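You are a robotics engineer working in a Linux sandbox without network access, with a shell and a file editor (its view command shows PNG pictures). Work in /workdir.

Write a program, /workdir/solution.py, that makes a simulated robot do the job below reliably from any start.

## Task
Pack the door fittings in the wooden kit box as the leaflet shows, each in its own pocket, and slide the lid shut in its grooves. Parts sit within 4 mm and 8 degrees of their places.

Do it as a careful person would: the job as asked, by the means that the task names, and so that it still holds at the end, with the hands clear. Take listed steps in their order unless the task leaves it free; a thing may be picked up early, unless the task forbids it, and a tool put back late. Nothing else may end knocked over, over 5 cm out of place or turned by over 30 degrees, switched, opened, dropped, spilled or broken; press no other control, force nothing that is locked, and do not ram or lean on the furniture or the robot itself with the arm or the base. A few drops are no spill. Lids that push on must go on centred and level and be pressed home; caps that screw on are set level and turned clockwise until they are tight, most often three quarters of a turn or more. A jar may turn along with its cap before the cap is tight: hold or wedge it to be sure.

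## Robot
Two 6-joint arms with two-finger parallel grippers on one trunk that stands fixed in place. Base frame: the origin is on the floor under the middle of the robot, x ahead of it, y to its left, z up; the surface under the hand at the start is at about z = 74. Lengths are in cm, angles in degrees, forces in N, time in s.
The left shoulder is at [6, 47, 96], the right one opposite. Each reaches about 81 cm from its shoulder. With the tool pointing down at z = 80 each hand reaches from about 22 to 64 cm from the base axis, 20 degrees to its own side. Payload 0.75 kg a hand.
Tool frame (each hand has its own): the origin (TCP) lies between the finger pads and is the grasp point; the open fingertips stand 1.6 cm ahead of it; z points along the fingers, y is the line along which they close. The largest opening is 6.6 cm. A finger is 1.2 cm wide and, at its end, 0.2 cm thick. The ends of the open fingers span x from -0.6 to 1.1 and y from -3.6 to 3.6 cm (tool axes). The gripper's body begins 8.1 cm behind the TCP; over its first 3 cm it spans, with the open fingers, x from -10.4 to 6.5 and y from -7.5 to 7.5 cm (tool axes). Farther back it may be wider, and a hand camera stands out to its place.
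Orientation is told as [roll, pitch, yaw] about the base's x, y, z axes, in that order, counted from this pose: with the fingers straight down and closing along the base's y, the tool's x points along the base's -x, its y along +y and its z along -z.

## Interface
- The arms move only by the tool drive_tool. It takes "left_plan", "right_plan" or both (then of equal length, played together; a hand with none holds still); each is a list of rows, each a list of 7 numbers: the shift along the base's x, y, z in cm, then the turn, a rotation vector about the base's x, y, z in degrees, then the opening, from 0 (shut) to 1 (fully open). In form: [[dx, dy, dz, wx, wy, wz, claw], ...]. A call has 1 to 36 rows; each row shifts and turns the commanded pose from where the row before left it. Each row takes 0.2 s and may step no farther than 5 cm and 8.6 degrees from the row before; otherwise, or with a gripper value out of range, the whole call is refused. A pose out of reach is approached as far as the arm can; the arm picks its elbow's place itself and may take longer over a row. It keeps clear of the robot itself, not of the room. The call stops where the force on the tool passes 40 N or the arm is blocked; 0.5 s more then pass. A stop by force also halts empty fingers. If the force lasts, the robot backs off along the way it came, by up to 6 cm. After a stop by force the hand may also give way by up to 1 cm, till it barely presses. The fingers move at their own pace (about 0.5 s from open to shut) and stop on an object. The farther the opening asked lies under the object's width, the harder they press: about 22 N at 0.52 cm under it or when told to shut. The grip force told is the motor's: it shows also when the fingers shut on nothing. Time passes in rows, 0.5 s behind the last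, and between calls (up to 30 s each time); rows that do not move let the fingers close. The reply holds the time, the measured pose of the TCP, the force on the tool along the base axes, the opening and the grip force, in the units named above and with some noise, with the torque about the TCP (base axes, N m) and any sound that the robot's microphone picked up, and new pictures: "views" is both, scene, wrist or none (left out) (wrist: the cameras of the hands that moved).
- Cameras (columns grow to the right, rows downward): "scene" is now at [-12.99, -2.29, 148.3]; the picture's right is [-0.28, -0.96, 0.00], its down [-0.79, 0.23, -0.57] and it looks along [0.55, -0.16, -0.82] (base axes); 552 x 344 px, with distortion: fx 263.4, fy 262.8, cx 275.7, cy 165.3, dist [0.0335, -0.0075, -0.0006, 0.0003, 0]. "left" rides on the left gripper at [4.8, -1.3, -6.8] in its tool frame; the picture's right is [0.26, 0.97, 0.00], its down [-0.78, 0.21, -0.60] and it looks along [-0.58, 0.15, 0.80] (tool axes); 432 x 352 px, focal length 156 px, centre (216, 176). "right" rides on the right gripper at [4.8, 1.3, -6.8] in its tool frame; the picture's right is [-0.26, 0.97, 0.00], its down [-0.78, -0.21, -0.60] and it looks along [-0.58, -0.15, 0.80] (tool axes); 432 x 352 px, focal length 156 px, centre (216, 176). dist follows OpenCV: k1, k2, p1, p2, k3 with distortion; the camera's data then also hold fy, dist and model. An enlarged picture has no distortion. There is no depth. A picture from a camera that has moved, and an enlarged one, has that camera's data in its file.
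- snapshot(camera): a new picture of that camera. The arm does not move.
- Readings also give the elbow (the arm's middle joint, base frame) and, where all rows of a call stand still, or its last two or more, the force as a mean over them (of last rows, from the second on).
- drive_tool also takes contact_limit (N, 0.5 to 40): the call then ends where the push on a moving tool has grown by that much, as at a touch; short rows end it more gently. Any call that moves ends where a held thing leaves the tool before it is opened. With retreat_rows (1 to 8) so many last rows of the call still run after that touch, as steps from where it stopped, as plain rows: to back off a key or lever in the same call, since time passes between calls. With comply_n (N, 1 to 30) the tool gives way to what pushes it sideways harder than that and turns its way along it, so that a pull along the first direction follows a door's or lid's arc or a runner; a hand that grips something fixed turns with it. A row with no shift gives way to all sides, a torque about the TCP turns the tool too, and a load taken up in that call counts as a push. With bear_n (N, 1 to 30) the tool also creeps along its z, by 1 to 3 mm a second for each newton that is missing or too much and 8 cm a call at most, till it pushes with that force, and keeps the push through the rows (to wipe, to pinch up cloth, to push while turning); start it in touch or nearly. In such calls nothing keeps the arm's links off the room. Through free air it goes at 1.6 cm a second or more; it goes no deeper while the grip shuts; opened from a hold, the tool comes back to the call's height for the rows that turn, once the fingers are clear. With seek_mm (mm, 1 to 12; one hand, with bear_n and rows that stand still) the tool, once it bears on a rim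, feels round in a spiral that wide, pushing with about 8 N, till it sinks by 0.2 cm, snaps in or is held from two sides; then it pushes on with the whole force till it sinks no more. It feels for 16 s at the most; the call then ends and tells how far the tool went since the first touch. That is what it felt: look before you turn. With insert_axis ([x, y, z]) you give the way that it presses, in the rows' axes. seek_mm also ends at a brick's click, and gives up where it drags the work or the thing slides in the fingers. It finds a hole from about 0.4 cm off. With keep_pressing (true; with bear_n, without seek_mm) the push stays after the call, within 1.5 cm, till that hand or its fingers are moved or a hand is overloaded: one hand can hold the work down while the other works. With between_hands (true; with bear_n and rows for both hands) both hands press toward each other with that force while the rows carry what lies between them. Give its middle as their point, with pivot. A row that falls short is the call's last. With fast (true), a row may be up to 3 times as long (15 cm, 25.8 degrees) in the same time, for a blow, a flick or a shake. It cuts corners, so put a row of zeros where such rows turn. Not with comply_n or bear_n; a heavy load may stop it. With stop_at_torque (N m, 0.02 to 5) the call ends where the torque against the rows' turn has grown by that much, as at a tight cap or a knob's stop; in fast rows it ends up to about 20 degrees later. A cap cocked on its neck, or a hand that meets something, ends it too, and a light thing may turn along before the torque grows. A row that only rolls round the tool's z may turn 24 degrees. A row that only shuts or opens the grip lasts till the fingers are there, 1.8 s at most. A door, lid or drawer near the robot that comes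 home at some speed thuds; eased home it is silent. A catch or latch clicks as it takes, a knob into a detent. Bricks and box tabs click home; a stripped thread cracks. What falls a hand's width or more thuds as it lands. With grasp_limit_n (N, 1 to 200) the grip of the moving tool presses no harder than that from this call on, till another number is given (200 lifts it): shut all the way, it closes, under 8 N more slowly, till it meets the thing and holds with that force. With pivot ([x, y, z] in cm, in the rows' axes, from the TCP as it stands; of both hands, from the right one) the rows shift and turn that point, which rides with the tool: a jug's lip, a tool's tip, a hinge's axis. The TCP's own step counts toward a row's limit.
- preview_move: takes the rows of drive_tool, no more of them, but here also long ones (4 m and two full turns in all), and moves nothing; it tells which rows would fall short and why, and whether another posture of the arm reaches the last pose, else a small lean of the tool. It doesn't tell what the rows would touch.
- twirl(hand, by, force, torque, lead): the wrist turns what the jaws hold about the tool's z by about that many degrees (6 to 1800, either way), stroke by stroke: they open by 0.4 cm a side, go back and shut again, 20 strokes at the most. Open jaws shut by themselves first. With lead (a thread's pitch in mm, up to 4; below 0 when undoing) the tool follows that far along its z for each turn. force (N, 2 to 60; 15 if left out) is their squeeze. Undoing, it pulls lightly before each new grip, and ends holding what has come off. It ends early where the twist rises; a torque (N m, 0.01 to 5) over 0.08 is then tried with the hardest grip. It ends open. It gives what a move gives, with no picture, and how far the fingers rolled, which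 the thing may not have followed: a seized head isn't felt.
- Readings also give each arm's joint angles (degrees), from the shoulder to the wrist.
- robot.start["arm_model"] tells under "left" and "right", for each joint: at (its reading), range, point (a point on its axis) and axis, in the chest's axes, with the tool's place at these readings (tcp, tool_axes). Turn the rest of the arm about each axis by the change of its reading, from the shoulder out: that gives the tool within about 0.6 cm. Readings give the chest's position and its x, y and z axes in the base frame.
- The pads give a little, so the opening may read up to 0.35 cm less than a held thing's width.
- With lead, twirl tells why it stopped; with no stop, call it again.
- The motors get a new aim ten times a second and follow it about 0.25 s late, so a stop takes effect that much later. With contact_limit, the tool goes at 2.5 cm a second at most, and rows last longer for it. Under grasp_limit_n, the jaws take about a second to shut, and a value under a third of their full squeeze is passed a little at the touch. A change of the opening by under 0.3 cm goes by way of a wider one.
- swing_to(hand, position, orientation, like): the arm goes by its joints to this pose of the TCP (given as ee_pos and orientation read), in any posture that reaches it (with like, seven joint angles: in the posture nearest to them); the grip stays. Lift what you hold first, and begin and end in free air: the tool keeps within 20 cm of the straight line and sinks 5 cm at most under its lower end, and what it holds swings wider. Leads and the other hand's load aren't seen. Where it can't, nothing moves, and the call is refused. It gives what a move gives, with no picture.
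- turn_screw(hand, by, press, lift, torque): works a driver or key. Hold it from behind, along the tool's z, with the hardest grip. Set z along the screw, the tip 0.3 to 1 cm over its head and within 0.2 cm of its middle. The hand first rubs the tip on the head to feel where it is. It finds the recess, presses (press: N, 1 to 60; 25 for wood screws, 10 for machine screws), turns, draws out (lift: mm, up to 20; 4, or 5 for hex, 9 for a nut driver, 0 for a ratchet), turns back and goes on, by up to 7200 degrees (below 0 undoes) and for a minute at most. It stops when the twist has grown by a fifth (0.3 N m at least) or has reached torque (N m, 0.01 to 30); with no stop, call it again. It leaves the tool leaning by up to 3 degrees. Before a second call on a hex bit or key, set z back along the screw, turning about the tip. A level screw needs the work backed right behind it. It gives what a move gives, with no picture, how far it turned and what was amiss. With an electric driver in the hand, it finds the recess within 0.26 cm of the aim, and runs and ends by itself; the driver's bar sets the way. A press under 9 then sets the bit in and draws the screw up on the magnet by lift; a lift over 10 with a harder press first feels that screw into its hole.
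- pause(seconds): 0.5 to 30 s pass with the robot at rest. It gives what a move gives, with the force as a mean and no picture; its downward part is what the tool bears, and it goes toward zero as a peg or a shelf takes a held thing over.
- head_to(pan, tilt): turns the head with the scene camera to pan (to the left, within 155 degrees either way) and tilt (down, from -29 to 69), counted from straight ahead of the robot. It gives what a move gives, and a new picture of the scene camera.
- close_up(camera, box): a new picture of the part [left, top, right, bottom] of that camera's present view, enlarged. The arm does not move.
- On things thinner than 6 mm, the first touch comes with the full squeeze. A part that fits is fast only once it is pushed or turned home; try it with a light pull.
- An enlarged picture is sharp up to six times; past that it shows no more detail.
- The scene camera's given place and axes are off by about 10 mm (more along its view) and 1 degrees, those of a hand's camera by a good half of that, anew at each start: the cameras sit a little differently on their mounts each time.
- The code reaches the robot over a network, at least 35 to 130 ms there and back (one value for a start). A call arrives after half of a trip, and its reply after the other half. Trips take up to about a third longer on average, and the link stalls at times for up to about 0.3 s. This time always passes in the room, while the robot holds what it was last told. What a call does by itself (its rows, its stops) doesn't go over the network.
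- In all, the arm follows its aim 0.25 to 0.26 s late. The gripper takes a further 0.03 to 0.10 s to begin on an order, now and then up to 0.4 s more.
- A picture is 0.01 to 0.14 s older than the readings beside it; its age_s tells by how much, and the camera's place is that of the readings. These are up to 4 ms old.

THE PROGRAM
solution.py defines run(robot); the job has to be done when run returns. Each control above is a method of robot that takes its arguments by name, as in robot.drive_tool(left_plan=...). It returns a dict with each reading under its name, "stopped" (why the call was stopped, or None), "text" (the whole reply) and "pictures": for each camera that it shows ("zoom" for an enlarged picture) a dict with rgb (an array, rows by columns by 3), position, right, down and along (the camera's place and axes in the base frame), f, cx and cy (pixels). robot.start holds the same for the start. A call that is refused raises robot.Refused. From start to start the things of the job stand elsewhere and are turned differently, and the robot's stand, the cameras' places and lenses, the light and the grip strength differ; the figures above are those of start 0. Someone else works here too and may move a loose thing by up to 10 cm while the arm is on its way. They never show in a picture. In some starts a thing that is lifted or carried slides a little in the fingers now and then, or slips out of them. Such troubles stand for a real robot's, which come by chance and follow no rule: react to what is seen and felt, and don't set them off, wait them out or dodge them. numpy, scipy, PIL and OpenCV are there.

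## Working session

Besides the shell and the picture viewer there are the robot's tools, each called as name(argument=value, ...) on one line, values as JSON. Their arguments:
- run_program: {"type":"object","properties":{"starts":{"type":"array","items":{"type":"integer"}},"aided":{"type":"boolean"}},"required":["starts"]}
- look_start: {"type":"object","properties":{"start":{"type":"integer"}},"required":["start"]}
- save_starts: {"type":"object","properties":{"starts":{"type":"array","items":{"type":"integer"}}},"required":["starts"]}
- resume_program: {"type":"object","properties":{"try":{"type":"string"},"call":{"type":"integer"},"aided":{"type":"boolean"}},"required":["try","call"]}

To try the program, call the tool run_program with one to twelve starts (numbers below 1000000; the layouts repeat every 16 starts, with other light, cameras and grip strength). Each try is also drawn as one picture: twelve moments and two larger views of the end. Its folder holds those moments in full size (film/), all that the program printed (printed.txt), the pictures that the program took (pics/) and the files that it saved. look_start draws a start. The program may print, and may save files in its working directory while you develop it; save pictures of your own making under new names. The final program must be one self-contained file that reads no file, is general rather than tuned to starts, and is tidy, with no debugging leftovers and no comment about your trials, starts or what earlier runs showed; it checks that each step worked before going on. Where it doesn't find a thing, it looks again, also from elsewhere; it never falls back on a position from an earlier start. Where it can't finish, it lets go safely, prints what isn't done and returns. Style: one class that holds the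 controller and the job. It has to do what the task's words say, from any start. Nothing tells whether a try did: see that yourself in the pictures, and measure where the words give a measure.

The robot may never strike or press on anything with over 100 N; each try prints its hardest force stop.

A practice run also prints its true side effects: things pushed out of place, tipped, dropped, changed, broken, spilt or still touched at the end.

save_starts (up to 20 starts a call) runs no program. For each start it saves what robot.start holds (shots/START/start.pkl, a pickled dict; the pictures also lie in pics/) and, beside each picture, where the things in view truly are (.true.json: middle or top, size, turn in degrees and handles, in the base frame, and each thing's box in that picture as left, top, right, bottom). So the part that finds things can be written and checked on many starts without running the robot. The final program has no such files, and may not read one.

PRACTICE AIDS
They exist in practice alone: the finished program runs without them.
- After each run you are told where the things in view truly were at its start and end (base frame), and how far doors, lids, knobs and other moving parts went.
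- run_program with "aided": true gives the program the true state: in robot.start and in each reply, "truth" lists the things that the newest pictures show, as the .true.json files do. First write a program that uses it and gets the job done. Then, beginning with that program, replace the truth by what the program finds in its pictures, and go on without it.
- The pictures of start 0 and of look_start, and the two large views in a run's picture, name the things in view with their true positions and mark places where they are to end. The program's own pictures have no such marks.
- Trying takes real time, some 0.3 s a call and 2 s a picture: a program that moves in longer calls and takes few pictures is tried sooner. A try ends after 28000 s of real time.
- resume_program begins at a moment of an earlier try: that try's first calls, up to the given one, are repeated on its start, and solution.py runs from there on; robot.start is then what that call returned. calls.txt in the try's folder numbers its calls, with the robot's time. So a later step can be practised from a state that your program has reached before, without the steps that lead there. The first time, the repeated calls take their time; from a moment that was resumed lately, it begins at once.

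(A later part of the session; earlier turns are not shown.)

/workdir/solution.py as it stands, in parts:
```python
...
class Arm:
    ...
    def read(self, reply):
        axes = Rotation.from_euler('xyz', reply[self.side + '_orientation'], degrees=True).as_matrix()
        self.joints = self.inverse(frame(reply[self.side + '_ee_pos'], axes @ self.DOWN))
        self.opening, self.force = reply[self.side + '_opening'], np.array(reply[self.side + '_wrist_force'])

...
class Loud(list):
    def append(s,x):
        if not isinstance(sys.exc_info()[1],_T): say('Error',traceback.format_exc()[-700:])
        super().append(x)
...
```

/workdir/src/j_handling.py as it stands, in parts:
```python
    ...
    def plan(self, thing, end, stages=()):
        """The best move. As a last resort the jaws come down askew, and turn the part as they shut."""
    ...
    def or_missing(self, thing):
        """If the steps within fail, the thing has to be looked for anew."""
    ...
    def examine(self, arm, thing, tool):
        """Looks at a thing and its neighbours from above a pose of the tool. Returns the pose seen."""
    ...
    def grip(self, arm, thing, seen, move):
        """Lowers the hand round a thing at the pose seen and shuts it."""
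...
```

```bash
cd /workdir && cat src/j_handling.py
```

```text
    def calibrate(self):
        """Shows the box and the lid to all cameras, the hands' from several sides, to learn the robot's errors."""
        self.things, self.scene_error = [], np.eye(4)
        overview = self.survey(parts=False)
        rough = {thing: thing.pose for thing in (self.box, self.lid)}
        calibration = Calibration(self.arms, list(rough))
        for arm in self.arms:
            bearing, good = heading(self.lid.place - arm.shoulder), 0
            for ahead, aside, z, turn, lean in ((0, 10, 94, 0, 10), (6, 10, 89, 35, 15), (2, 12, 88, -55, 0),
                                                (4, 10, 87, -125, -10), (-3, 12, 86, 115, 10),
                                                (6, 6, 88, 5, 32), (2, 8, 85, 45, -15)):
                goal = frame((self.lid.place[0] + ahead, aside * arm.sign, z),
                             tool_axes(bearing + arm.sign * turn, lean))
                self.travel(arm, arm.drawn_in(self.aloft(arm, goal)), opening=6.6, look=True)
                view, doubt = self.look(arm), (1.0, 0.7, 0.5, 0.3)[min(good, 3)]
                for thing in rough:
                    spread = spread_about(arm.pose, thing.pose, doubt * np.repeat([1.2, 2.5], 3))
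                    fit = Fit([view], thing.kind.shape, thing.pose, spread, self.backdrop(arm, thing))
                    if fit.share > 0.6 and fit.found > 100:
                        calibration.add(arm, thing, fit)
                        good += 1
                if good:
                    calibration.solve()
            if good < 5:
                raise Trouble(f'the {arm.side} camera does not find the box and the lid')
            view = View(view.picture, arm.camera)
            close = self.look_closer(arm, view, arm.pose[:3, 3], 2)
            fit = Fit([view, close], fingers_shape(arm.opening), arm.pose,
                      spread_about(arm.pose, arm.pose, (0.1, 0.1, 0.15, 0.5, 0.5, 1.0)))
            if fit.share > 0.5:
                calibration.add_fingers(arm, fit)
                calibration.solve()
            self.park(arm)
        rough = {thing: pose for thing, pose in rough.items() if calibration.sights_of(thing) > 2}
        self.align(overview, rough.items())
        for thing in rough:
            self.check_unmoved(thing)
        self.survey()

    # ------------------------------------------------------------ planning

    def ground(self, thing, middle, half=20.0):
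        """The heights round a place, leaving one thing out."""
        others = [other for other in self.things if other is not thing and norm(other.place - middle) < half + 25]
        return Ground(others, self.clutter, middle, half)

    def site(self, thing, poses, grip=None, fussy=1.0, half=20.0):
        """What it would cost to hold a thing at these poses: with any grip, or with one arm's present one."""
        kind, poses = thing.kind, np.array(poses)
        ground = self.ground(thing, poses[:, :3, 3].mean(0), half)
        if grip is None:
            return Site(self.arms, poses[:, None] @ kind.turns, kind.grips, kind.widths, ground, fussy)
        return Site([grip], poses[:, None] @ kind.turns, inv(grip.held)[None], np.array([grip.opening]), ground, fussy)

    def elbow_room(self, ignored, barred=()):
        """A chart of the distances from the barred areas and from all things but the ignored ones."""
        taken = np.uint8(self.clutter.values > TABLE_Z + 1)
        for outline in [thing.corners for thing in self.things if thing not in ignored] + list(barred):
            cells = np.round((outline[:, 1::-1] - self.clutter.low[::-1]) / self.clutter.cell).astype(np.int32)
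            cv2.fillConvexPoly(taken, cv2.convexHull(cells), 1)
        return self.clutter.with_values(self.clutter.cell * ndimage.distance_transform_edt(taken == 0))

    def inland(self):
        """A chart of the distances from the table's edge."""
        return self.table.with_values(self.table.cell * ndimage.distance_transform_edt(self.table.values))

    def free_spots(self, thing, room):
        """Spots with room for a part, near either arm or between the two: first roomy ones, then tight ones."""
        spots = room.spots()
        enough = (room.values > min(thing.kind.radius + 1.2, 3.0)) & (spots[..., 1] > -50)
        spots, cramp = spots[enough], np.maximum(6.5 - room.values[enough], 0)
        left, right = (norm(spots - arm.shoulder[:2]) for arm in self.arms)
        chosen = []
        for weight in (2.5, 0.5):
            for reach in (np.abs(left - 45), np.abs(right - 45), np.maximum(left, right),
                          np.maximum(left - 6, right + 6), np.maximum(left + 6, right - 6), left):
                demerit = (reach + weight * cramp + 0.1 * norm(spots - thing.place[:2])
                           + sum(1000 * (norm(spots - spot) < 3.5) for spot in chosen))
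                if len(spots) and demerit.min() < 500:
                    chosen.append(spots[demerit.argmin()])
        return chosen

    def stages(self, thing, barred=(), grip=None):
        """Places on the table where a part can be put down."""
        kind, sites = thing.kind, []
        room = self.table.with_values(np.minimum(self.elbow_room([thing], barred).values, self.inland().values))
        present = max(kind.rests, key=lambda rest: ((rest @ kind.turns)[:, 2, :3] @ thing.pose[2, :3]).max())
        rests = kind.rests[:1] if present is kind.rests[0] else kind.rests + kind.tilts
        for x, y in self.free_spots(thing, room):
            poses = [flat(x, y, TABLE_Z, yaw) @ rest for rest in rests
                     for yaw in range(0, 360, 360 if kind.axis == 2 and rest[2, 2] == 1 else 30)]
            poses = [pose for pose in poses if room.at(carry(pose, kind.shape.corners)).min() > 1.0]
            if poses:
                sites.append(self.site(thing, poses, grip))
        return sites

    def plan(self, thing, end, stages=()):
        """The best move. As a last resort the jaws come down askew, and turn the part as they shut."""
        kind, ground = thing.kind, self.ground(thing, thing.place)
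        for skew in (0,) if kind.axis == 2 or not stages else (0, 15, -15, 30, -30):
            poses = nudged(thing.pose, np.r_[np.zeros(5), skew]) @ kind.turns
            start = Site(self.arms, poses[None], kind.grips, kind.widths + abs(skew) / 12, ground, 1.0, self.shunned)
            move = Move(self.arms, kind, start, end, stages)
            move.cost += abs(skew) / 3
            if skew == 0 or move.cost < best.cost:
                best = move
            if best.cost < 20:
                break
        return best

    # ------------------------------------------------------------ handling

    @staticmethod
    def rested(kind, seen, leeway=1):
        """The pose in which a thing must lie on the table, from one that is a little off in height and tilt."""
        for rest in kind.rests:
            for up in (rest @ kind.turns)[:, 2, :3]:
                upright, height = seen[:3, :3] @ up, seen[2, 3] - TABLE_Z - rest[2, 3]
                if angle_between(upright, UP) < 3 * leeway and height < (0.45 if kind.small else 1.0) * leeway:
                    return frame((*seen[:2, 3], TABLE_Z + rest[2, 3]),
                                 rot(np.degrees(np.cross(upright, UP))) @ seen[:3, :3])
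        return seen

    @staticmethod
    def match(view, kind, guess, spreads, others, lead=0.08):
        """Fits a thing near a guess. A fit with a wider spread is believed only where it has a clear lead."""
        best = None
        for spread in spreads:
            fit = Fit([view], kind.shape, guess, spread, others)
            if best is None or (fit.share > best.share + lead and fit.found > 0.8 * best.found):
                best = fit
            if best.share > 0.93 - lead:
                break
        return best

    def slot_of(self, thing):
        """The pose of a screw in the slot of the screw rest in which it seems to lie, if there is one."""
        for rack in self.things:
            if rack.kind is RACK and thing.kind is SCREW:
                for slot in (rack.pose @ frame((x, -0.15, 2.0)) for x in RACK_SPOTS):
                    if norm(slot[:3, 3] - thing.place) < 1.5 and abs(slot[:3, 1] @ thing.pose[:3, 1]) > 0.97:
                        return slot
        return None

    def sight(self, arm, thing, wide, doubt=1.0, closely=True):
        """Finds a thing in the hand camera's view near where it is thought to be. Returns the pose seen."""
        kind, slot = thing.kind, self.slot_of(thing)
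        closely &= kind.small
        view = self.look_closer(arm, wide, thing.place, 2.2 if kind is SCREW else 3) if closely else wide
        turn = 0.01 if len(kind.yaws(thing.pose, 15)) == 1 else 5 if kind.small else 1
        raised = kind.small and thing.corners[:, 2].min() > TABLE_Z + 0.3
        tilts = (2.5, 10) if raised else (0.5, 4) if kind is LID else (0.5,)
        guesses, fits = [thing.pose], []
        if slot is not None:
            guesses, tilts, turn, doubt = [slot], (0.5,), 2, 0.4
        elif closely and kind in (SCREW, STOP):
            back = thing.pose[:3, 0] * (kind is STOP)
            guesses.append(nudged(thing.pose, np.r_[-back, 180 * (thing.pose[:3, 2] if kind is STOP else UP)]))
        for guess in guesses:
            spreads = [spread_about(frame(thing.place), guess,
                                    (0.5 * doubt, 0.5 * doubt, 0.17 + 0.01 * tilt * max(kind.radius, 4),
                                     tilt, tilt, turn * doubt)) for tilt in tilts]
            fits.append(self.match(view, kind, guess, spreads, self.backdrop(arm, thing), 0.08 if kind.small else 0.2))
        fit = max(fits, key=lambda fit: fit.share * (fit.found >= 25)
                  + (3 * fit.redness(kind.shape.pieces[-1]) if kind is STOP else 0))
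        if fit.share < (0.4 if kind.small else 0.55) or fit.found < 25:
            raise Trouble(f'the {kind.name} is not where it was')
        seen = kind.levelled(fit.pose)
        thing.pose = self.rested(kind, seen)
        return seen

    @contextlib.contextmanager
    def or_missing(self, thing):
        """If the steps within fail, the thing has to be looked for anew."""
        try:
            yield
        except Trouble:
            self.refuted.append((thing.kind, thing.place))
            self.miss(thing, thing.place)
            raise

    def miss(self, thing, place):
        self.things = [other for other in self.things if other is not thing]
        self.missed.append((thing.kind, place))

    def sight_neighbours(self, arm, thing, wide):
        """Corrects the poses of the loose things that the fingers will come near."""
        for other in sorted(self.things, key=lambda other: other.kind.small):
            if (other is not thing and other.seat is None and thing.kind.small and other.kind not in (BOX, LID)
                    and norm(other.place - thing.place) < other.kind.radius + 5.5):
                with contextlib.suppress(Trouble):
                    self.sight(arm, other, wide, closely=False)

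    def lookout(self, arm, thing, tool):
        """The pose above a grip, or a little aside, from which the open hand sees a thing without touching anything."""
        ground = self.ground(None, thing.place)
        ways = np.c_[np.vstack([(0, 0), circle(0, 0, 1.4, 8), circle(0, 0, 2.8, 8)]), np.zeros(17)]
        ways[:, 2] = [max(ground.lift(carry(tool, hand_at(6.6)) + way) + 1.2, 4.0) for way in ways]
        return arm.drawn_in(shifted(tool, ways[(ways[:, 2] + 3 * norm(ways[:, :2])).argmin()]))

    def examine(self, arm, thing, tool):
        """Looks at a thing and its neighbours from above a pose of the tool. Returns the pose seen."""
        self.park(self.other(arm))
        self.travel(arm, self.lookout(arm, thing, tool), opening=6.6, look=True)
        wide = self.look(arm)
        self.sight_neighbours(arm, thing, wide)
        with self.or_missing(thing):
            return self.sight(arm, thing, wide)

    def take(self, thing, end, stages=()):
        """Looks at a thing from close by and grips it so that it can go on to the end. Returns the move."""
        move, seen, arm = self.plan(thing, end, stages), None, None
        for _ in range(4):
            if not np.isfinite(move.cost):
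                self.stuck = thing
                raise Trouble(f'there is no way to grip the {thing.kind.name}')
            tool = move.start @ move.grip
            if arm is move.arm and norm(gap(tool, arm.pose)[3:]) < 32 and norm(gap(tool, arm.pose)[:2]) < 4:
                break
            arm = move.arm
            seen = self.examine(arm, thing, tool)
            move = self.plan(thing, end, stages)
        else:
            raise Trouble(f'no steady view of the {thing.kind.name}')
        seen = seen @ inv(thing.pose) @ move.start
        self.shunned.append(move.start @ move.grip)
        with self.or_missing(thing):
            self.grip(arm, thing, seen, move)
        self.shunned.pop()
        return move

    def grip(self, arm, thing, seen, move):
        """Lowers the hand round a thing at the pose seen and shuts it."""
        tool = seen @ move.grip
        spare = move.opening - move.width
        way = seen[:3, 2] / seen[2, 2] if thing.kind is LID else UP
        above = shifted(tool, way * (arm.pose[2, 3] - tool[2, 3]))
        path = np.vstack([self.line(arm, above, 2.0), self.line(arm, tool, 1.5, above)])
        self.follow(arm, path, opening=move.opening)
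        self.settle(arm, tool, (0.3, 0.3 * spare, 0.17))
        if arm.pose[2, 3] > tool[2, 3] + 0.45:
            raise Trouble(f'the fingers do not get round the {thing.kind.name}')
        self.set_opening(arm, 0)
        if not -0.45 < arm.opening - move.width < 0.3:
            raise Trouble(f'the fingers missed the {thing.kind.name}')
        planned = inv(move.grip)
        arm.load, arm.width = thing, arm.opening
        arm.held = nudged(planned, gap(inv(arm.pose) @ seen, planned) * [1, 0, 1, 0, 1, 0])

    def check_grip(self, arm, wide):
        """Measures how the part lies in the fingers."""
        thing = arm.load
        thing.pose, pinch = arm.pose @ arm.held, arm.pose @ frame(PINCH)
        zoom = 1.6 if thing.kind is SCREW else 2.5
        view = wide if thing.kind is LID else self.look_closer(arm, wide, thing.place, zoom)
        spreads = [spread_about(pinch, thing.pose, sizes)
                   for sizes in ((0.06, 0.02, 0.06, 0.3, 1.2, 0.4), (0.5, 0.05, 0.5, 1, 12, 2))]
        fit = self.match(view, thing.kind, thing.pose, spreads, self.backdrop(arm, thing))
        if fit.share > 0.42 and fit.found > 25:
            thing.pose, arm.held = fit.pose, inv(arm.pose) @ fit.pose

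    def let_go(self, arm, look=False):
        """Opens the jaws a little and lifts the hand clear of what it held. For a look they then open wide."""
        thing, arm.load = arm.load, None
        thing.pose = arm.pose @ arm.held
        self.set_opening(arm, arm.opening + SLACK + 0.15)
        self.rise(arm)
        if look:
            arm.claw = 1.0
            self.send(arm, np.array([arm.aim] * 2), look=True)

    def rise(self, arm):
        """Lifts the hand straight up, if need be in a second go."""
        try:
            self.follow(arm, self.line(arm, self.aloft(arm, arm.pose)))
        except Trouble:
            self.follow(arm, self.line(arm, self.aloft(arm, arm.pose)))

    def set_down(self, arm, goal):
        """Carries the load to a pose on the table and leaves it there."""
        thing = arm.load
        self.travel(arm, self.aloft(arm, goal @ inv(arm.held)), look=True)
        self.check_grip(arm, self.look(arm))
        tool = goal @ inv(arm.held)
        self.follow(arm, self.line(arm, shifted(tool, UP * (-0.25 if thing.kind.small else 0.2)), 2.0), free=False)
        if thing.kind.small and arm.pose[2, 3] > tool[2, 3] + 0.1 and arm.force[2] < 13:
            self.follow(arm, self.line(arm, shifted(tool, -0.5 * UP), 1.0), free=False)
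        self.let_go(arm)
        thing.pose = self.rested(thing.kind, thing.pose, 10 if thing.kind.small else 1)

    def move_aside(self, thing, barred=()):
        """Puts a part down elsewhere on the table, outside the barred areas."""
        ends = self.stages(thing, barred)
        if not ends:
            raise Trouble(f'there is no room for the {thing.kind.name}')
        move = self.take(thing, min(ends, key=lambda end: self.plan(thing, end).cost + 2 * end.costs.min()))
        self.set_down(move.arm, move.goal)

    @staticmethod
    def touches(thing):
        """Points at which a fingertip can take hold of a part, each with the side that it lies on.

        One is on top. A screw's shank is round, so the tip does better beside it.
        """
        own = Ground([thing], Chart((0, 0), (1, 1), 1, 0), thing.place, 5)
        points = [thing.place + along * thing.pose[:3, 1] for along in ((0, -2, 2) if thing.kind is SCREW else (0,))]
        sides = [thing.pose[:3, 0], -thing.pose[:3, 0]] if thing.kind is SCREW else []
        return ([(np.r_[point[:2], own.grown[2][own.cells(point)]], np.zeros(3)) for point in points]
                + [(point + 0.75 * side + 0.25 * UP, side) for point in points for side in sides])

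    def plan_drag(self, arm, thing):
        """The tool's pose with its tip at a part, and the motion with which it can draw the part into the open.

        An arm at full stretch has to right its hand as it draws in.
        """
        ground, corners, bearing = self.ground(thing, thing.place), thing.corners, heading(thing.place - arm.shoulder)
        postures = [tool_axes(bearing + turn, lean) for turn in range(0, 360, 15)
                    for lean in (-43, -34, -18, 0, 18, 34, 43, 48, 52, 54, 56)]
        tools, sides = map(np.array, zip(*[(frame(point - axes @ (PINCH + 0.2 * UP), axes), side)
                                           for point, side in self.touches(thing) for axes in postures]))
        motions, demerits = [np.eye(4)], []
        for way in np.c_[np.vstack([circle(0, 0, length, 12) for length in (2.5, 4.5)]), np.zeros(24)]:
            heights = ground.grown[1][ground.cells(corners + np.multiply.outer((0.25, 0.5, 0.75, 1), way)[:, None])]
            demerit = (100 * np.maximum(heights - corners[:, 2].min() - 0.3, 0).mean()
                       + min(self.site(thing, [shifted(thing.pose, way)], half=18).costs.min(), 25)
                       + 0.5 * norm(thing.place + way - arm.shoulder)
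                       + 100 * (self.inland().at(thing.place + way) < thing.kind.radius + 1)
                       + np.where(sides @ way > 0, np.inf, 8 * sides @ unit(way)))
            for righting in (0, 10):
                motions.append(frame(thing.place + way, rot(righting * rot((0, 0, bearing)) @ Y)) @ frame(-thing.place))
                demerits.append(demerit + 0.2 * righting)
        costs = Site([arm], np.array(motions)[:, None], tools, np.full(len(tools), -SLACK), ground).costs[0]
        costs = costs[0] + costs[1:] + demerits
        if not np.isfinite(costs.min()):
            raise Trouble(f'there is no way to touch the {thing.kind.name}')
        motion, tool = np.unravel_index(costs.argmin(), costs.shape)
        return tools[tool], motions[1 + motion]

    def drag(self, arm, thing):
        """Draws a part a little way with the fingertips."""
        with self.or_missing(thing):
            tool, motion = self.plan_drag(arm, thing)
        self.travel(arm, self.lookout(arm, thing, tool), opening=0.0)
        self.follow(arm, self.line(arm, shifted(tool, 0.3 * UP), 1.5))
        self.settle(arm, shifted(tool, 0.3 * UP), (0.15, 0.15, 0.2))
        down = shifted(tool, -0.3 * UP)
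        self.miss(thing, carry(motion, thing.place))
        self.follow(arm, np.vstack([self.line(arm, down, 0.6), self.line(arm, motion @ down, 0.6, down)]), free=False)
        self.rise(arm)

    def free_up(self, thing):
        """Takes a close look at a part that cannot be gripped. Then takes a neighbour away, or draws the part out."""
        arm = min(self.arms, key=lambda arm: norm(thing.place - arm.shoulder))
        way = (thing.place - arm.shoulder)[:2]
        self.examine(arm, thing, frame(thing.place, tool_axes(heading(way), np.clip(2.5 * (norm(way) - 54), 0, 40))))
        thing.snags += 1
        if thing.snags == 1 and np.isfinite(self.site(thing, [thing.pose]).costs.min()):
            return None
        loose = [other for other in self.things if other is not thing and other.kind.small and other.seat is None]
        for distance, other in sorted(((norm(thing.corners[:, None] - other.corners).min(), other) for other in loose),
                                      key=lambda pair: pair[0]):
            if distance < 3 and np.isfinite(self.site(other, [other.pose]).costs.min()):
                return self.move_aside(other, [thing.place + block(-6, 6, -6, 6, 0, 1)])
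        return self.drag(arm, thing)

    def free_hand(self, arm):
        """After a mishap: puts down what the hand still holds, and lifts it clear."""
        thing = arm.load
        if thing is not None:
            thing.pose = arm.pose @ arm.held
            aside, depth, rise = self.nose() if thing.kind is LID else np.zeros(3)
            if thing.kind is BOX or thing.seat is not None and (depth > 10 or arm.opening < 0.5 * arm.width):
                return self.let_go(arm)
        if thing is not None and arm.opening < 0.5 * arm.width:
            arm.load = None
            self.miss(thing, arm.pose[:3, 3])
        elif thing is not None:
            within = abs(aside) < 1.5 and 0 < depth < 11 and rise < 2
            clear = shifted(arm.pose, -(depth + 1) * self.box.pose[:3, 1] * within)
            self.follow(arm, np.vstack([self.line(arm, clear, 1.2),
                                        self.line(arm, self.aloft(arm, clear), start=clear)]))
            thing.pose, thing.seat, thing.snags = arm.pose @ arm.held, None, thing.snags + 1
            sites = (self.stages(thing, grip=arm) if thing.kind.small else
                     [self.site(thing, [self.lid_spot(self.box.corners)], arm, half=32)])
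            if not sites:
                raise Trouble(f'there is no room for the {thing.kind.name}')
            site = min(sites, key=lambda site: site.costs.min())
            self.set_down(arm, site.pose(0, site.costs[0, :, 0].argmin(), 0))
        elif arm.claw == 0:
            self.set_opening(arm, arm.opening + SLACK)
        self.rise(arm)

    def recover(self):
        """Frees the hands and takes stock anew, first where something has gone missing."""
        for arm in self.arms:
            self.free_hand(arm)
        stuck, self.stuck = self.stuck, None
        if stuck in self.things and stuck.kind.small:
            self.free_up(stuck)
        while self.missed:
            kind, place = self.missed.pop()
            if kind.small:
                self.search(kind, [place])
        self.survey(any_way_up=True)
        self.upset = False

    def persist(self, step, *details):
        """Does a step, and after each mishap recovers and does it again. Tells whether it was done."""
        for _ in range(min(8, self.MOST_MISHAPS - len(self.mishaps))):
            try:
                if self.upset:
                    self.recover()
                step(*details)
                return True
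            except self.setbacks as trouble:
                print(f'Setback: {trouble}')
                self.mishaps.append(str(trouble))
                self.upset = True
        return False
```

```bash
cd /workdir && cat src/k_job.py src/l_closing.py src/z_run.py
```

```text
    # ------------------------------------------------------------ making room

    def gaps(self, area):
        """How far each thing on the table, but the box, lies outside an area."""
        def outside(points, others):
            hull = cv2.convexHull(others[:, :2].astype(np.float32))
            return -max(cv2.pointPolygonTest(hull, point, True) for point in points[:, :2].tolist())

        return {thing: min(outside(thing.corners, area), outside(area, thing.corners))
                for thing in self.things if thing.kind is not BOX and thing.seat is None}

    def station(self, x, best_y, movable=()):
        """Where the box should stand at a distance from the robot, and the ground that it sweeps on its way."""
        box, stations = self.box, []
        for y in box.place[1] + np.arange(-20.0, 14.1):
            goal = flat(x, y, TABLE_Z, 90 * np.sign(yaw_of(box.pose)))
            swept = np.vstack([carry(box.pose, block(-14.6, 14.6, -9, 9, 0, 1)),
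                               carry(goal, block(-15, 15, -9.4, 9.4, 0, 1))])
            cost = (y - best_y) ** 2 / 16
            for thing, room in self.gaps(swept).items():
                if thing.kind.small:
                    cost += np.clip(2 - room, 0, 1.5) + 3 * (room < 0.6)
                elif thing not in movable:
                    cost += np.clip(2 - room, 0, 1.5) + 100 * (room < -0.5)
            stations.append((cost, goal, swept))
        return min(stations, key=lambda station: station[0])[1:]

    def packing_station(self):
        """The station at which both arms reach into the box."""
        xs = np.arange(10, 60, 0.25)
        x = xs[self.inland().at(np.c_[xs, 0 * xs + self.box.place[1]]) > 8.5][0]
        return self.station(max(x, 35.0), -2 * np.sign(yaw_of(self.box.pose)), [self.lid] * (self.stand is None))

    def lid_propped(self):
        return self.lid.place[2] > TABLE_Z + 0.4

    def under_lid(self, thing):
        return (np.abs(carry(inv(self.lid.pose), thing.place) + 5 * UP) < (15.5, 10, 5)).all()

    def lid_spot(self, barred):
        """The pose in which the lid lies safely on the table, outside an area and with few parts in its way."""
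        parts = [part for part in self.things if part.kind.small and part.seat is None and not self.under_lid(part)]
        room, inland = self.elbow_room(parts + [self.lid], [barred]), self.inland()
        board = np.stack(np.meshgrid(np.linspace(-14.4, 14.4, 21), np.linspace(-8.9, 8.9, 13), 0), -1).reshape(-1, 3)
        middles = np.stack(np.meshgrid(np.arange(26, 48, 0.5), np.arange(-62, -15, 0.5), TABLE_Z), -1).reshape(-1, 3)
        middles, spots = middles[inland.at(middles) > 5], []
        for yaw in range(-180, 0, 6):
            axes = rot((0, 0, yaw))
            gaps = room.at(middles[:, None] + board @ axes.T).min(1)
            costs = (1.5 * np.maximum(2 - gaps, 0) + 100 * (gaps < 0.8) + abs(yaw + 90) / 90
                     + 0.7 * np.maximum(8 - inland.at(middles), 0)
                     + 0.5 * np.maximum(self.border - 12 - middles[:, 1], 0))
            for part in parts:
                gaps = norm(np.maximum(np.abs((part.place - middles) @ axes)[:, :2] - (14.45, 8.9), 0))
                costs += np.clip(part.kind.radius + 2.5 - gaps, 0, 1.7) + 2 * (gaps < part.kind.radius + 0.8)
            spots.append((costs.min(), flat(*middles[costs.argmin()], yaw)))
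        cost, spot = min(spots, key=lambda spot: spot[0])
        if cost > 100:
            raise Trouble('there is no room for the lid')
        return spot

    def shift_box(self, goal):
        """Slides the box over the table by its nearer wall, aiming a little beyond the goal since the arm gives."""
        for attempt in range(5):
            miss = gap(goal, self.box.pose)
            if (np.abs(miss[[0, 1, 5]]) < (1.5, 2.5, 3.5 + 1.5 * attempt)).all():
                return
            give = np.array([0.5, 0.5, 0, 0, 0, 5 if norm(miss[:2]) < 4 else 0])
            beyond = nudged(goal, np.clip(miss, -give, give))
            arm = self.take(self.box, self.site(self.box, [goal], half=32)).arm
            self.follow(arm, self.line(arm, shifted(beyond @ inv(arm.held), 0.1 * UP), 1.5), free=False)
            self.let_go(arm, look=True)
            self.move_box(self.box.pose)
            self.find_box(arm, self.look(arm), 3)
        raise Trouble('the box does not come along')

    def make_room(self):
        """Moves the parts that are in the way, sets the lid aside and draws the box within reach of both arms."""
        for _ in range(10):
            station, swept = self.packing_station()
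            aside = self.gaps(swept)[self.lid] > (0.3 if self.stand is None else -0.5) and not self.lid_propped()
            spot = self.lid.pose if aside else self.lid_spot(swept)
            areas = [swept, carry(spot, LID.shape.corners)]
            blockers = [thing for area in areas[:2 - aside] for thing, room in self.gaps(area).items()
                        if thing.kind.small and room < 0.6 and not self.under_lid(thing)]
            if blockers:
                self.move_aside(blockers[0], areas)
            elif not aside:
                move = self.take(self.lid, self.site(self.lid, [spot], half=32))
                self.set_down(move.arm, move.goal)
            else:
                self.shift_box(station)
                self.stand = station
                return self.survey()
        raise Trouble('there is no room to draw the box near')

    # ------------------------------------------------------------ packing

    def find_box(self, arm, wide, doubt=1.0):
        """The box as a hand's camera sees it."""
        seen = self.sight(arm, self.box, wide, doubt)
        self.move_box(seen)
        return seen

    def aim_at(self, arm, seat, doubt=0.3):
        """Looks at the box and the load. Returns the tool's pose for the part seated, and the height to let go at."""
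        thing, wide = arm.load, self.look(arm)
        seen = self.find_box(arm, wide, doubt)
        self.check_grip(arm, wide)
        goals, lifts = self.box.pose @ seat @ thing.kind.turns, (0.0, 0.15, 0.3, 0.45)
        goals = goals[turned_by(goals, thing.pose) < turned_by(goals, thing.pose).min() + 20]
        site = Site([arm], np.array([[shifted(goal, lift * UP) for goal in goals] for lift in lifts]),
                    inv(arm.held)[None], np.array([arm.opening]), self.ground(thing, goals[0, :3, 3], 16))
        usable = np.flatnonzero(np.isfinite(site.costs[0, :, 0]))
        if not len(usable):
            raise Trouble(f'the {thing.kind.name} lies badly in the fingers')
        lift = lifts[usable[0]]
        return seen @ inv(self.box.pose) @ shifted(site.pose(0, usable[0], 0), -lift * UP) @ inv(arm.held), lift

    def hover(self, arm, tool, height):
        """Brings the tool down to a height over a pose, and takes a picture."""
        low = shifted(tool, UP * height)
        start = shifted(arm.pose, UP * max(low[2, 3] + 0.7 - arm.pose[2, 3], 0))
        above = arm.drawn_in(shifted(low, UP * (start[2, 3] - low[2, 3])))
        legs = [self.line(arm, start, 1.5)] if start[2, 3] > arm.pose[2, 3] else []
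        self.follow(arm, np.vstack(legs + [self.line(arm, above, 2.0, start), self.line(arm, low, 1.2, above)]),
                    look=True)

    def sink(self, arm, tool, rim, lowest):
        """Lowers the load from just over the rim, in steps so short that it never presses hard. Tells if it got in."""
        over = shifted(tool, UP * (rim + 0.15))
        path = [self.line(arm, over, 0.8), self.line(arm, shifted(over, -0.45 * UP), 0.6, over)]
        self.follow(arm, np.vstack(path), free=False)
        before, height = rim + 0.04, arm.pose[2, 3] - tool[2, 3]
        if arm.load.kind is SCREW:
            self.shove(arm, -0.55 * UP)
            self.rub_in(arm)
            return arm.pose[2, 3] - tool[2, 3] < lowest + 0.3
        while before - height > 0.12 and height > lowest + 0.15:
            self.shove(arm, -UP * min(0.35 if height > rim - 0.25 else 0.6, height - lowest + 0.12))
            before, height = height, arm.pose[2, 3] - tool[2, 3]
        return height < min(lowest + 0.3, rim - 0.4)

    def rub_in(self, arm):
        """Slides a screw to and fro in its slot with a light push, so that its head drops into the pocket."""
        along = unit((arm.pose @ arm.held)[:3, 1] * [1, 1, 0])
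        poses = [arm.pose] + [shifted(arm.pose, way * along - 0.35 * UP) for way in (-0.5, 0.55, -0.05)]
        self.follow(arm, np.vstack([self.line(arm, b, 0.4, a) for a, b in zip(poses, poses[1:])]), free=False)

    @staticmethod
    def sits(kind, pose, seat, lift=0.0):
        """Whether a part at a pose in the box is down in its pocket."""
        top, due = (carry(each, kind.shape.corners)[:, 2].max() for each in (pose, seat))
        return top < due + lift + 0.4 and norm(pose[:2, 3] - seat[:2, 3]) < 0.4

    def insert(self, arm, seat, goal):
        """Lowers the load into its pocket. Where it lands on the rim, it is lifted and aimed anew."""
        thing = arm.load
        rim = FOAM_TOP - carry(seat, thing.kind.shape.corners)[:, 2].min()
        self.travel(arm, self.aloft(arm, goal @ inv(arm.held)), look=True)
        tool, lift = self.aim_at(arm, seat, 1.0)
        belief = Chart((-0.3, -0.3), (0.3, 0.3), 0.02, 0)
        spots = belief.spots()
        belief.values = 1 / (1 + (norm(spots) / 0.12) ** 2) ** 2
        for _ in range(6 if thing.kind is SCREW else 14):
            chances = ndimage.gaussian_filter(belief.values, 4)
            offset = np.r_[spots[np.unravel_index(chances.argmax(), chances.shape)], 0]
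            self.hover(arm, shifted(tool, offset), rim + 0.35)
            tool, lift = self.aim_at(arm, seat)
            if self.sink(arm, shifted(tool, offset), rim, lift):
                wide = self.look(arm)
                seen = self.find_box(arm, wide, 0.6)
                self.check_grip(arm, wide)
                if self.sits(thing.kind, inv(seen) @ thing.pose, seat, lift):
                    return
                self.hover(arm, arm.pose, rim + 0.8)
                tool, lift = self.aim_at(arm, seat)
            else:
                landed = (arm.pose @ arm.held)[:2, 3] - (tool @ arm.held)[:2, 3]
                belief.values *= 1 - 0.7 * np.exp(-(norm(spots - landed) / 0.07) ** 2)
        raise Trouble(f'the {thing.kind.name} does not find its pocket')

    def side_view(self, arm, seat):
        """The tool's pose, swung about a screw's slot till a head that rides on the rim would show beside it."""
        slot = self.box.pose @ seat
        aside, _, above = carry(inv(slot), arm.camera[:3, 3])
        swings = np.array((28, -28) if seat[0, 3] > SCREW_SPOTS[0] else (28,)) - heading((above, aside))
        tools = [self.aloft(arm, slot @ frame(axes=rot((0, swing, 0))) @ inv(slot) @ arm.pose) for swing in swings]
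        return arm.drawn_in(min(tools, key=arm.strain))

    @staticmethod
    def judge_screw(view, due, others, leeway):
        """Fits a screw in its slot, with its head on either rim, and on the foam. Tells if it shows where it is due."""
        fits = []
        for along, up, pitch, sizes in ((0, 0, 0, (0.06, 0.06, 0.08, 1, 0.01, 1)),
                                        (-0.3, 0.32, -5.5, (0.08, 0.25, 0.08, 1, 0.01, 2)),
                                        (0.3, 0.3, -4.5, (0.08, 0.25, 0.08, 1, 0.01, 2)),
                                        (0, 0.62, -2.2, (0.5, 0.5, 0.1, 1.5, 0.01, 5))):
            guess = due @ frame((0, along, up), rot((pitch, 0, 0)))
            fits.append(Fit([view], SCREW.shape, guess, spread_about(guess, guess, sizes), others))
        best = max(fits, key=lambda fit: fit.share)
        eye, ends = carry(inv(due), view.pose[:3, 3]), np.array([(0, -3, 0), (0, 3, 0)])
        rays = carry(inv(due) @ best.pose, ends) - eye
        misses = np.abs(eye - rays * eye[2] / rays[:, 2:] - ends)
        return best, (misses < leeway * np.array([0.2, 0.27, 1])).all() and best.share < fits[0].share + 0.13 * leeway

    def inspect(self, arm, thing, seat):
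        """Measures how a part lies in the box, and takes note of whether it is in its seat."""
        kind = thing.kind
        if kind is SCREW:
            self.travel(arm, self.side_view(arm, seat), opening=6.6, look=True)
        wide = self.look(arm)
        seen = self.find_box(arm, wide, 0.7)
        correction, due = seen @ inv(self.box.pose), seen @ seat
        view = self.look_closer(arm, wide, due[:3, 3], 2.2 if kind is SCREW else 3)
        others = self.backdrop(arm, thing, correction)
        if kind is SCREW:
            fit, seated = self.judge_screw(view, due, others, 1 + 0.15 * max(thing.snags - 1, 0))
        else:
            free = np.r_[np.ones(3), np.arange(3) != kind.axis] + 0.01
            fit = self.match(view, kind, due, [spread_about(due, due, free * sizes) for sizes in (
                (0.06, 0.06, 0.08, 1, 1, 1), (0.3, 0.3, 0.6, 12, 12, 4))], others, lead=0.2)
            seated = self.sits(kind, inv(seen) @ fit.pose, seat)
        thing.seat, thing.pose = None, inv(correction) @ fit.pose
        if fit.share < (0.3 if kind.shape.shiny else 0.42):
            self.miss(thing, thing.place)
            raise Trouble(f'the {kind.name} is not in its pocket')
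        if seated:
            thing.seat, thing.pose = seat, self.box.pose @ seat
        thing.snags += not seated

    def astray(self):
        """The parts that lie in the box but not in their pockets."""
        return [thing for thing in self.things if thing.kind.small and thing.seat is None
                and (np.abs(carry(inv(self.box.pose), thing.place)[:2]) < (14.5, 9)).all()]

    def next_part(self, kind, end):
        """The part of a kind to be packed next: one that lies astray in the box, or else the handiest."""
        if not any(thing.kind is kind and thing.seat is None for thing in self.things):
            self.search(kind)
        loose = [thing for thing in self.things if thing.kind is kind and thing.seat is None]
        if not loose:
            self.refuted.clear()
            raise Trouble(f'no further {kind.name} is to be found')
        astray = [thing for thing in self.astray() if thing.kind is kind]
        return min(astray or loose, key=lambda thing: self.plan(thing, end).cost)

    def pack(self, kind, seat):
        """Puts one part in its pocket."""
        for _ in range(8):
            if any(thing.seat is seat for thing in self.things):
                return
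            if (np.abs(gap(self.stand, self.box.pose)[[0, 1, 5]]) > (2.5, 4, 8)).any():
                self.make_room()
            for thing in self.astray():
                if thing.kind is not kind:
                    self.move_aside(thing)
            end = self.site(Thing(kind, seat), [self.box.pose @ seat], fussy=2.0)
            thing = self.next_part(kind, end)
            end = self.site(thing, [self.box.pose @ seat], fussy=2.0 + 3 * thing.snags)
            stages = self.stages(thing) if self.plan(thing, end).cost > 1.5 * Move.REGRIP else ()
            move = self.take(thing, end, stages)
            arm = move.arm
            if move.final:
                self.insert(arm, seat, move.goal)
                self.let_go(arm, look=kind is not SCREW)
                self.inspect(arm, thing, seat)
            else:
                self.set_down(arm, move.goal)
        raise Trouble(f'the {kind.name} does not go into its pocket')

    def check_packing(self):
        """Looks into the box from the head, and with a hand's camera at each part that does not seem to be seated."""
        for arm in self.arms:
            self.park(arm)
        view = self.watch(self.box.corners)
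        self.measure(view, self.box, (0.7, 0.7, 0.01, 0.01, 0.01, 1.5))
        self.move_box(self.box.pose)
        for thing in [thing for thing in self.things if thing.seat is not None]:
            fit = Fit([view], thing.kind.shape, thing.pose, (0.07, 0.07, 0.07, 0.5, 0.5, 0.5), self.surroundings(thing))
            if fit.share < 0.55 or not self.sits(thing.kind, inv(self.box.pose) @ fit.pose, thing.seat):
                move = self.plan(thing, self.site(thing, [thing.pose]))
                self.park(self.other(move.arm))
                self.travel(move.arm, self.aloft(move.arm, move.start @ move.grip), opening=6.6, look=True)
                self.inspect(move.arm, thing, thing.seat)

    def empty_seats(self):
        return [(kind, seat) for kind, seat in SEATS if not any(thing.seat is seat for thing in self.things)]

    # ------------------------------------------------------------ closing

    def lid_in_box(self):
        """The lid's pose in the box."""
        local = inv(self.box.pose) @ self.lid.pose
        return local if local[0, 0] > 0 else local @ LID.turns[1]

    def nose(self):
        """Where the middle of the lid's nose is: aside of, behind and above the middle of the ledge's front edge."""
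        return carry(self.lid_in_box(), (0, 8.9, 0)) - (0, -9.4, LEDGE)

    def nosing(self, depth, rise=0.0, dip=0.0, aside=0.0, skew=0.0):
        """The lid's pose with its nose at a depth and aside, its middle risen over the ledge, dipped and skewed."""
        axes = rot((0, 0, skew)) @ rot((-dip, 0, 0))
        return self.box.pose @ frame((*((aside, depth - 9.4) - 8.9 * axes[:2, 1]), LEDGE + rise), axes)

    def watch_lid(self):
        """Measures the lid and the box in one view of the scene camera."""
        lid = self.lid
        if lid.seat is not None:
            lid.pose = self.nosing(self.nose()[1])
        view = self.watch(np.vstack([self.box.corners, lid.corners]))
        tilt = 0.3 if lid.seat is None else 0.01
        self.measure(view, lid, (0.4, 0.4, 0.02, tilt, tilt, 0.6))
        self.measure(view, self.box, (0.8, 0.5, 0.01, 0.01, 0.01, 1.2))
        if lid.seat is not None:
            lid.seat = self.lid_in_box()
        self.move_box(self.box.pose)

    def lead_lid(self, arm, *goals, free=False):
        """Leads the lid through poses, and measures where it has got to. Tells whether its nose came along."""
        held = inv(self.box.pose @ self.lid_in_box()) @ arm.pose
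        tools = [arm.pose] + [goal @ held for goal in goals]
        depth = carry(inv(self.box.pose) @ goals[-1], (0, 8.9, 0))[1] + 9.4
        self.follow(arm, np.vstack([self.line(arm, b, 1.2, a) for a, b in zip(tools, tools[1:])]), free=free)
        self.lid.pose = arm.pose @ arm.held
        self.watch_lid()
        return self.nose()[1] > depth - 0.5

    def thread_lid(self, arm):
        """Takes the lid's nose over the ledge, one corner first, lowers it there and leads it into the grooves."""
        for side, rise in ((1, 0.55), (-1, 0.55), (1, 0.8), (-1, 0.3), (1, 0.3), (-1, 0.8)):
            self.check_grip(arm, self.look(arm))
            self.watch_lid()
            self.lead_lid(arm, self.nosing(-1.5, rise, 0, -0.35 * side, 4 * side), free=True)
            over = self.lead_lid(arm, self.nosing(-1.2, rise, 0, -0.35 * side, 4 * side),
                                 self.nosing(0.4, rise, 0, -0.35 * side, 4 * side),
                                 self.nosing(0.4, rise, 0, 0.5 * side, 4 * side), self.nosing(1.7, rise, 0, 0.3 * side))
            inward = self.nosing(1.7, 0.3, 4), self.nosing(3.4, 0.3, 4), self.nosing(4.8, 0.1, 1)
            if over and self.lead_lid(arm, *inward):
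                aside, _, height = self.nose()
                if abs(aside) < 0.4 and height < 0.45:
                    self.lid.seat = self.lid_in_box()
                    return
            self.lead_lid(arm, self.nosing(min(self.nose()[1], 1.7), max(self.nose()[2], 0.2)), self.nosing(-1.5, rise))
        raise Trouble('the lid does not find its grooves')

    def close_lid(self):
        """Pushes the box away till the lid has room to go in, and slides the lid shut."""
        for _ in range(4):
            lid = self.lid
            if lid.seat is not None:
                with self.or_missing(lid):
                    self.watch_lid()
                if self.nose()[1] > LID_HOME - 0.3 and abs(self.nose()[0]) < 0.4:
                    return
            elif not self.lid_propped():
                self.shift_box(self.station(49 if yaw_of(self.box.pose) < 0 else self.box.place[0], -9)[0])
            end = self.site(lid, [self.nosing(-1.5, 0.9)] * (lid.seat is None) + [self.nosing(LID_HOME)], half=32)
            end.costs = end.costs.sum(1, keepdims=True)
            move = self.take(lid, end)
            arm = move.arm
            if lid.seat is None:
                self.travel(arm, move.goal @ inv(arm.held), look=True)
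                self.thread_lid(arm)
            else:
                self.watch_lid()
            for depth in (11, LID_HOME + 0.25):
                if self.nose()[1] < depth and not self.lead_lid(arm, self.nosing(depth)) and depth < LID_HOME:
                    raise Trouble('the lid sticks in its grooves')
            self.let_go(arm)
            self.park(arm)
        raise Trouble('the lid does not shut')

    # ------------------------------------------------------------ the job

    def work(self):
        """Does the job. Tells whether it is done."""
        if self.persist(self.calibrate) and self.persist(self.make_room):
            for _ in range(3):
                for kind, seat in self.empty_seats():
                    self.persist(self.pack, kind, seat)
                if self.persist(self.check_packing) and not self.empty_seats():
                    return self.persist(self.close_lid)
        return False

    def give_up(self):
        """Lets go of everything, takes the hands clear and tells what is not done."""
        for arm in self.arms:
            for step in (self.free_hand, self.park):
                with contextlib.suppress(*self.setbacks):
                    step(arm)
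        kinds = [kind for kind, _ in self.empty_seats()]
        lacking = ', '.join(f'{kinds.count(kind)} x {kind.name}' for kind in dict.fromkeys(kinds)) or 'nothing'
        print(f'Not done: the lid is not shut. Still to be packed: {lacking}.')
        if self.mishaps:
            print(f'Last trouble: {self.mishaps[-1]}.')


def run(robot):
    packer = KitPacker(robot)
    if packer.work():
        print('Done: all fittings are in their pockets and the lid is shut.')
    else:
        packer.give_up()
```

```bash
cd /workdir && sed -n 55,114p src/f_planning.py && cat tools/build.py && cat tools/packed.py
```

```text
    def lift(self, points):
        """How far points must rise to clear everything below and beside them."""
        return (self.grown[-1][self.cells(points)] - points[:, 2]).max()


class Site:
    """Places where a thing may be, and what each grip would cost there with each arm.

    poses holds one row for each place, of poses that all count as the same.
    A grip costs more where it is like one of the shunned poses of the tool.
    """

    def __init__(self, arms, poses, grips, widths, ground, fussy=1.0, shunned=()):
        tools = poses[:, :, None] @ grips
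        tilt = np.degrees(np.arccos(np.clip(-tools[..., 2, 2], -1, 1)))
        roll = np.degrees(np.arcsin(np.minimum(np.abs(tools[..., 2, 1]), 1)))
        usable = (tilt < 62) & (roll < 38)
        strains = np.full((len(arms),) + usable.shape, np.inf)
        strains[:, usable] = [arm.strain(tools[usable]) for arm in arms]
        usable &= strains.min(0) < 1
        rooms = np.zeros(usable.shape)
        rooms[usable] = ground.room(tools[usable], np.broadcast_to(widths, usable.shape)[usable] + SLACK)
        turns = np.array([turned_by(tools, arm.pose) for arm in arms])
        costs = (4 * strains ** 2 + 20 * np.maximum(fussy * (strains - 0.6) - 0.2, 0) + fussy * (tilt / 25) ** 2
                 + (roll / 18) ** 2 + 0.4 * (1 - np.cos(np.radians(turns))) + 0.6 / np.maximum(rooms, 0.01) - 0.5)
        for tool in shunned:
            costs += 5 * ((norm(tools[..., :3, 3] - tool[:3, 3]) < 3) & (turned_by(tools, tool) < 25))
        costs[(strains >= 1) | (rooms == 0)] = np.inf
        self.poses, self.widths, self.rooms = poses, widths, rooms
        self.choices, self.costs = costs.argmin(2), costs.min(2)

    def pose(self, arm, place, grip):
        return self.poses[place, self.choices[arm, place, grip]]

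    def room(self, arm, place, grip):
        return self.rooms[place, self.choices[arm, place, grip], grip]


class Move:
    """The first leg of the cheapest way from a start to an end, by way of stages where a thing is gripped anew."""
    REGRIP = 7.0

    def __init__(self, arms, kind, start, end, stages=()):
        sites = [end] + list(stages)
        costs = np.concatenate([site.costs for site in sites], 1)
        places = [(site, place) for site in sites for place in range(len(site.poses))]
        staged = np.array([site is not end for site, _ in places])
        onward = np.where(staged, np.inf, 0.0)
        for _ in range(4 if stages else 0):
            by_grip = (costs + onward[:, None]).min(1, keepdims=True) + kind.costs
            onward = np.where(staged, (costs + by_grip).min((0, 2)) + self.REGRIP, 0.0)
        total = start.costs + kind.costs + costs + onward[:, None]
        arm, place, grip = np.unravel_index(total.argmin(), total.shape)
        site, place = places[place]
        self.cost, self.arm, self.final = total.min(), arms[arm], site is end
        self.grip, self.width = kind.grips[grip], kind.widths[grip]
        self.start, self.goal = start.pose(arm, 0, grip), site.pose(arm, place, grip)
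        spare = start.room(arm, 0, grip) * (0.4 if abs((self.start @ self.grip)[2, 1]) > 0.1 else 1.0)
        self.opening = min(start.widths[grip] + SLACK + spare, 6.6)
# build.py [extra dev file ...] -> solution.py
import sys,glob
parts=[open(f).read() for f in sorted(glob.glob('/workdir/src/[a-z]_*.py'))]+['\n\n'+open(f).read() for f in sys.argv[1:]]
s=''.join(parts); compile(s,'solution.py','exec'); open('/workdir/solution.py','w').write(s); print(s.count('\n'),'lines')
import sys,glob,json,cv2,numpy as np
ims=[]
runs=[r for p in sys.argv[1:] for r in sorted(glob.glob(f'/workdir/runs/{p}*'))]
for r in runs:
    fs=sorted(glob.glob(r+'/pics/*.json'),key=lambda f:int(f.split('/')[-1].split('_')[0])); fs=[f for f in fs if '.true' not in f]
    sc=[json.load(open(f))['position'][2]>135 for f in fs]
    i=max(k for k in range(len(fs)-4) if sc[k] and not any(sc[k+1:k+4]))
    im=cv2.imread(fs[i][:-5]+'.png'); im=cv2.resize(im,(640,int(640*im.shape[0]/im.shape[1])),interpolation=cv2.INTER_CUBIC)
    c=np.zeros((460,640,3),np.uint8); c[:min(460,len(im))]=im[:460]; c=np.uint8(255*(c/255)**0.75)
    cv2.putText(c,r.split('/')[-1]+' '+fs[i].split('/')[-1],(5,20),0,.7,(0,255,255),2); ims.append(c)
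while len(ims)%2: ims.append(ims[0]*0)
for k in range(0,len(ims),4):
    cv2.imwrite(f'/tmp/p{k//4}.png',np.vstack([np.hstack(ims[j:j+2]) for j in range(k,min(k+4,len(ims)),2)]))
```

```bash
cd /workdir && python3 - <<'E'
exec(open('/workdir/tools/ed.py').read())
import inspect
f='/workdir/src/j_handling.py'
s=open(f).read()
a='''    def take(self, thing, end, stages=()):
'''
b='''    @contextlib.contextmanager
    def or_shunned(self, tool):
        """If the steps within fail, the tool comes from another side the next time."""
        self.shunned.append(tool)
        yield
        self.shunned.pop()

    def take(self, thing, end, stages=()):
'''
assert s.count(a)==1; s=s.replace(a,b)
a='''            seen = self.examine(arm, thing, tool)
            move = self.plan(thing, end, stages)
'''
b='''            with self.or_shunned(tool):
                seen = self.examine(arm, thing, tool)
            move = self.plan(thing, end, stages)
'''
assert s.count(a)==1; s=s.replace(a,b)
a='''        self.shunned.append(move.start @ move.grip)
        with self.or_missing(thing):
            self.grip(arm, thing, seen, move)
        self.shunned.pop()
'''
b='''        with self.or_shunned(move.start @ move.grip), self.or_missing(thing):
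            self.grip(arm, thing, seen, move)
'''
assert s.count(a)==1; s=s.replace(a,b)
open(f,'w').write(s)
E
awk 'length>120' src/*.py; python3 tools/build.py; cp solution.py exp/final_v3.py; diff exp/final_v2.py exp/final_v3.py; grep -n "open(\|pickle\|json\|truth\|imwrite" solution.py
```

```text
2470 lines
1849a1850,1856
>     @contextlib.contextmanager
>     def or_shunned(self, tool):
>         """If the steps within fail, the tool comes from another side the next time."""
>         self.shunned.append(tool)
>         yield
>         self.shunned.pop()
> 
1861c1868,1869
<             seen = self.examine(arm, thing, tool)
---
>             with self.or_shunned(tool):
>                 seen = self.examine(arm, thing, tool)
1866,1867c1874
<         self.shunned.append(move.start @ move.grip)
<         with self.or_missing(thing):
---
>         with self.or_shunned(move.start @ move.grip), self.or_missing(thing):
1869d1875
<         self.shunned.pop()
```

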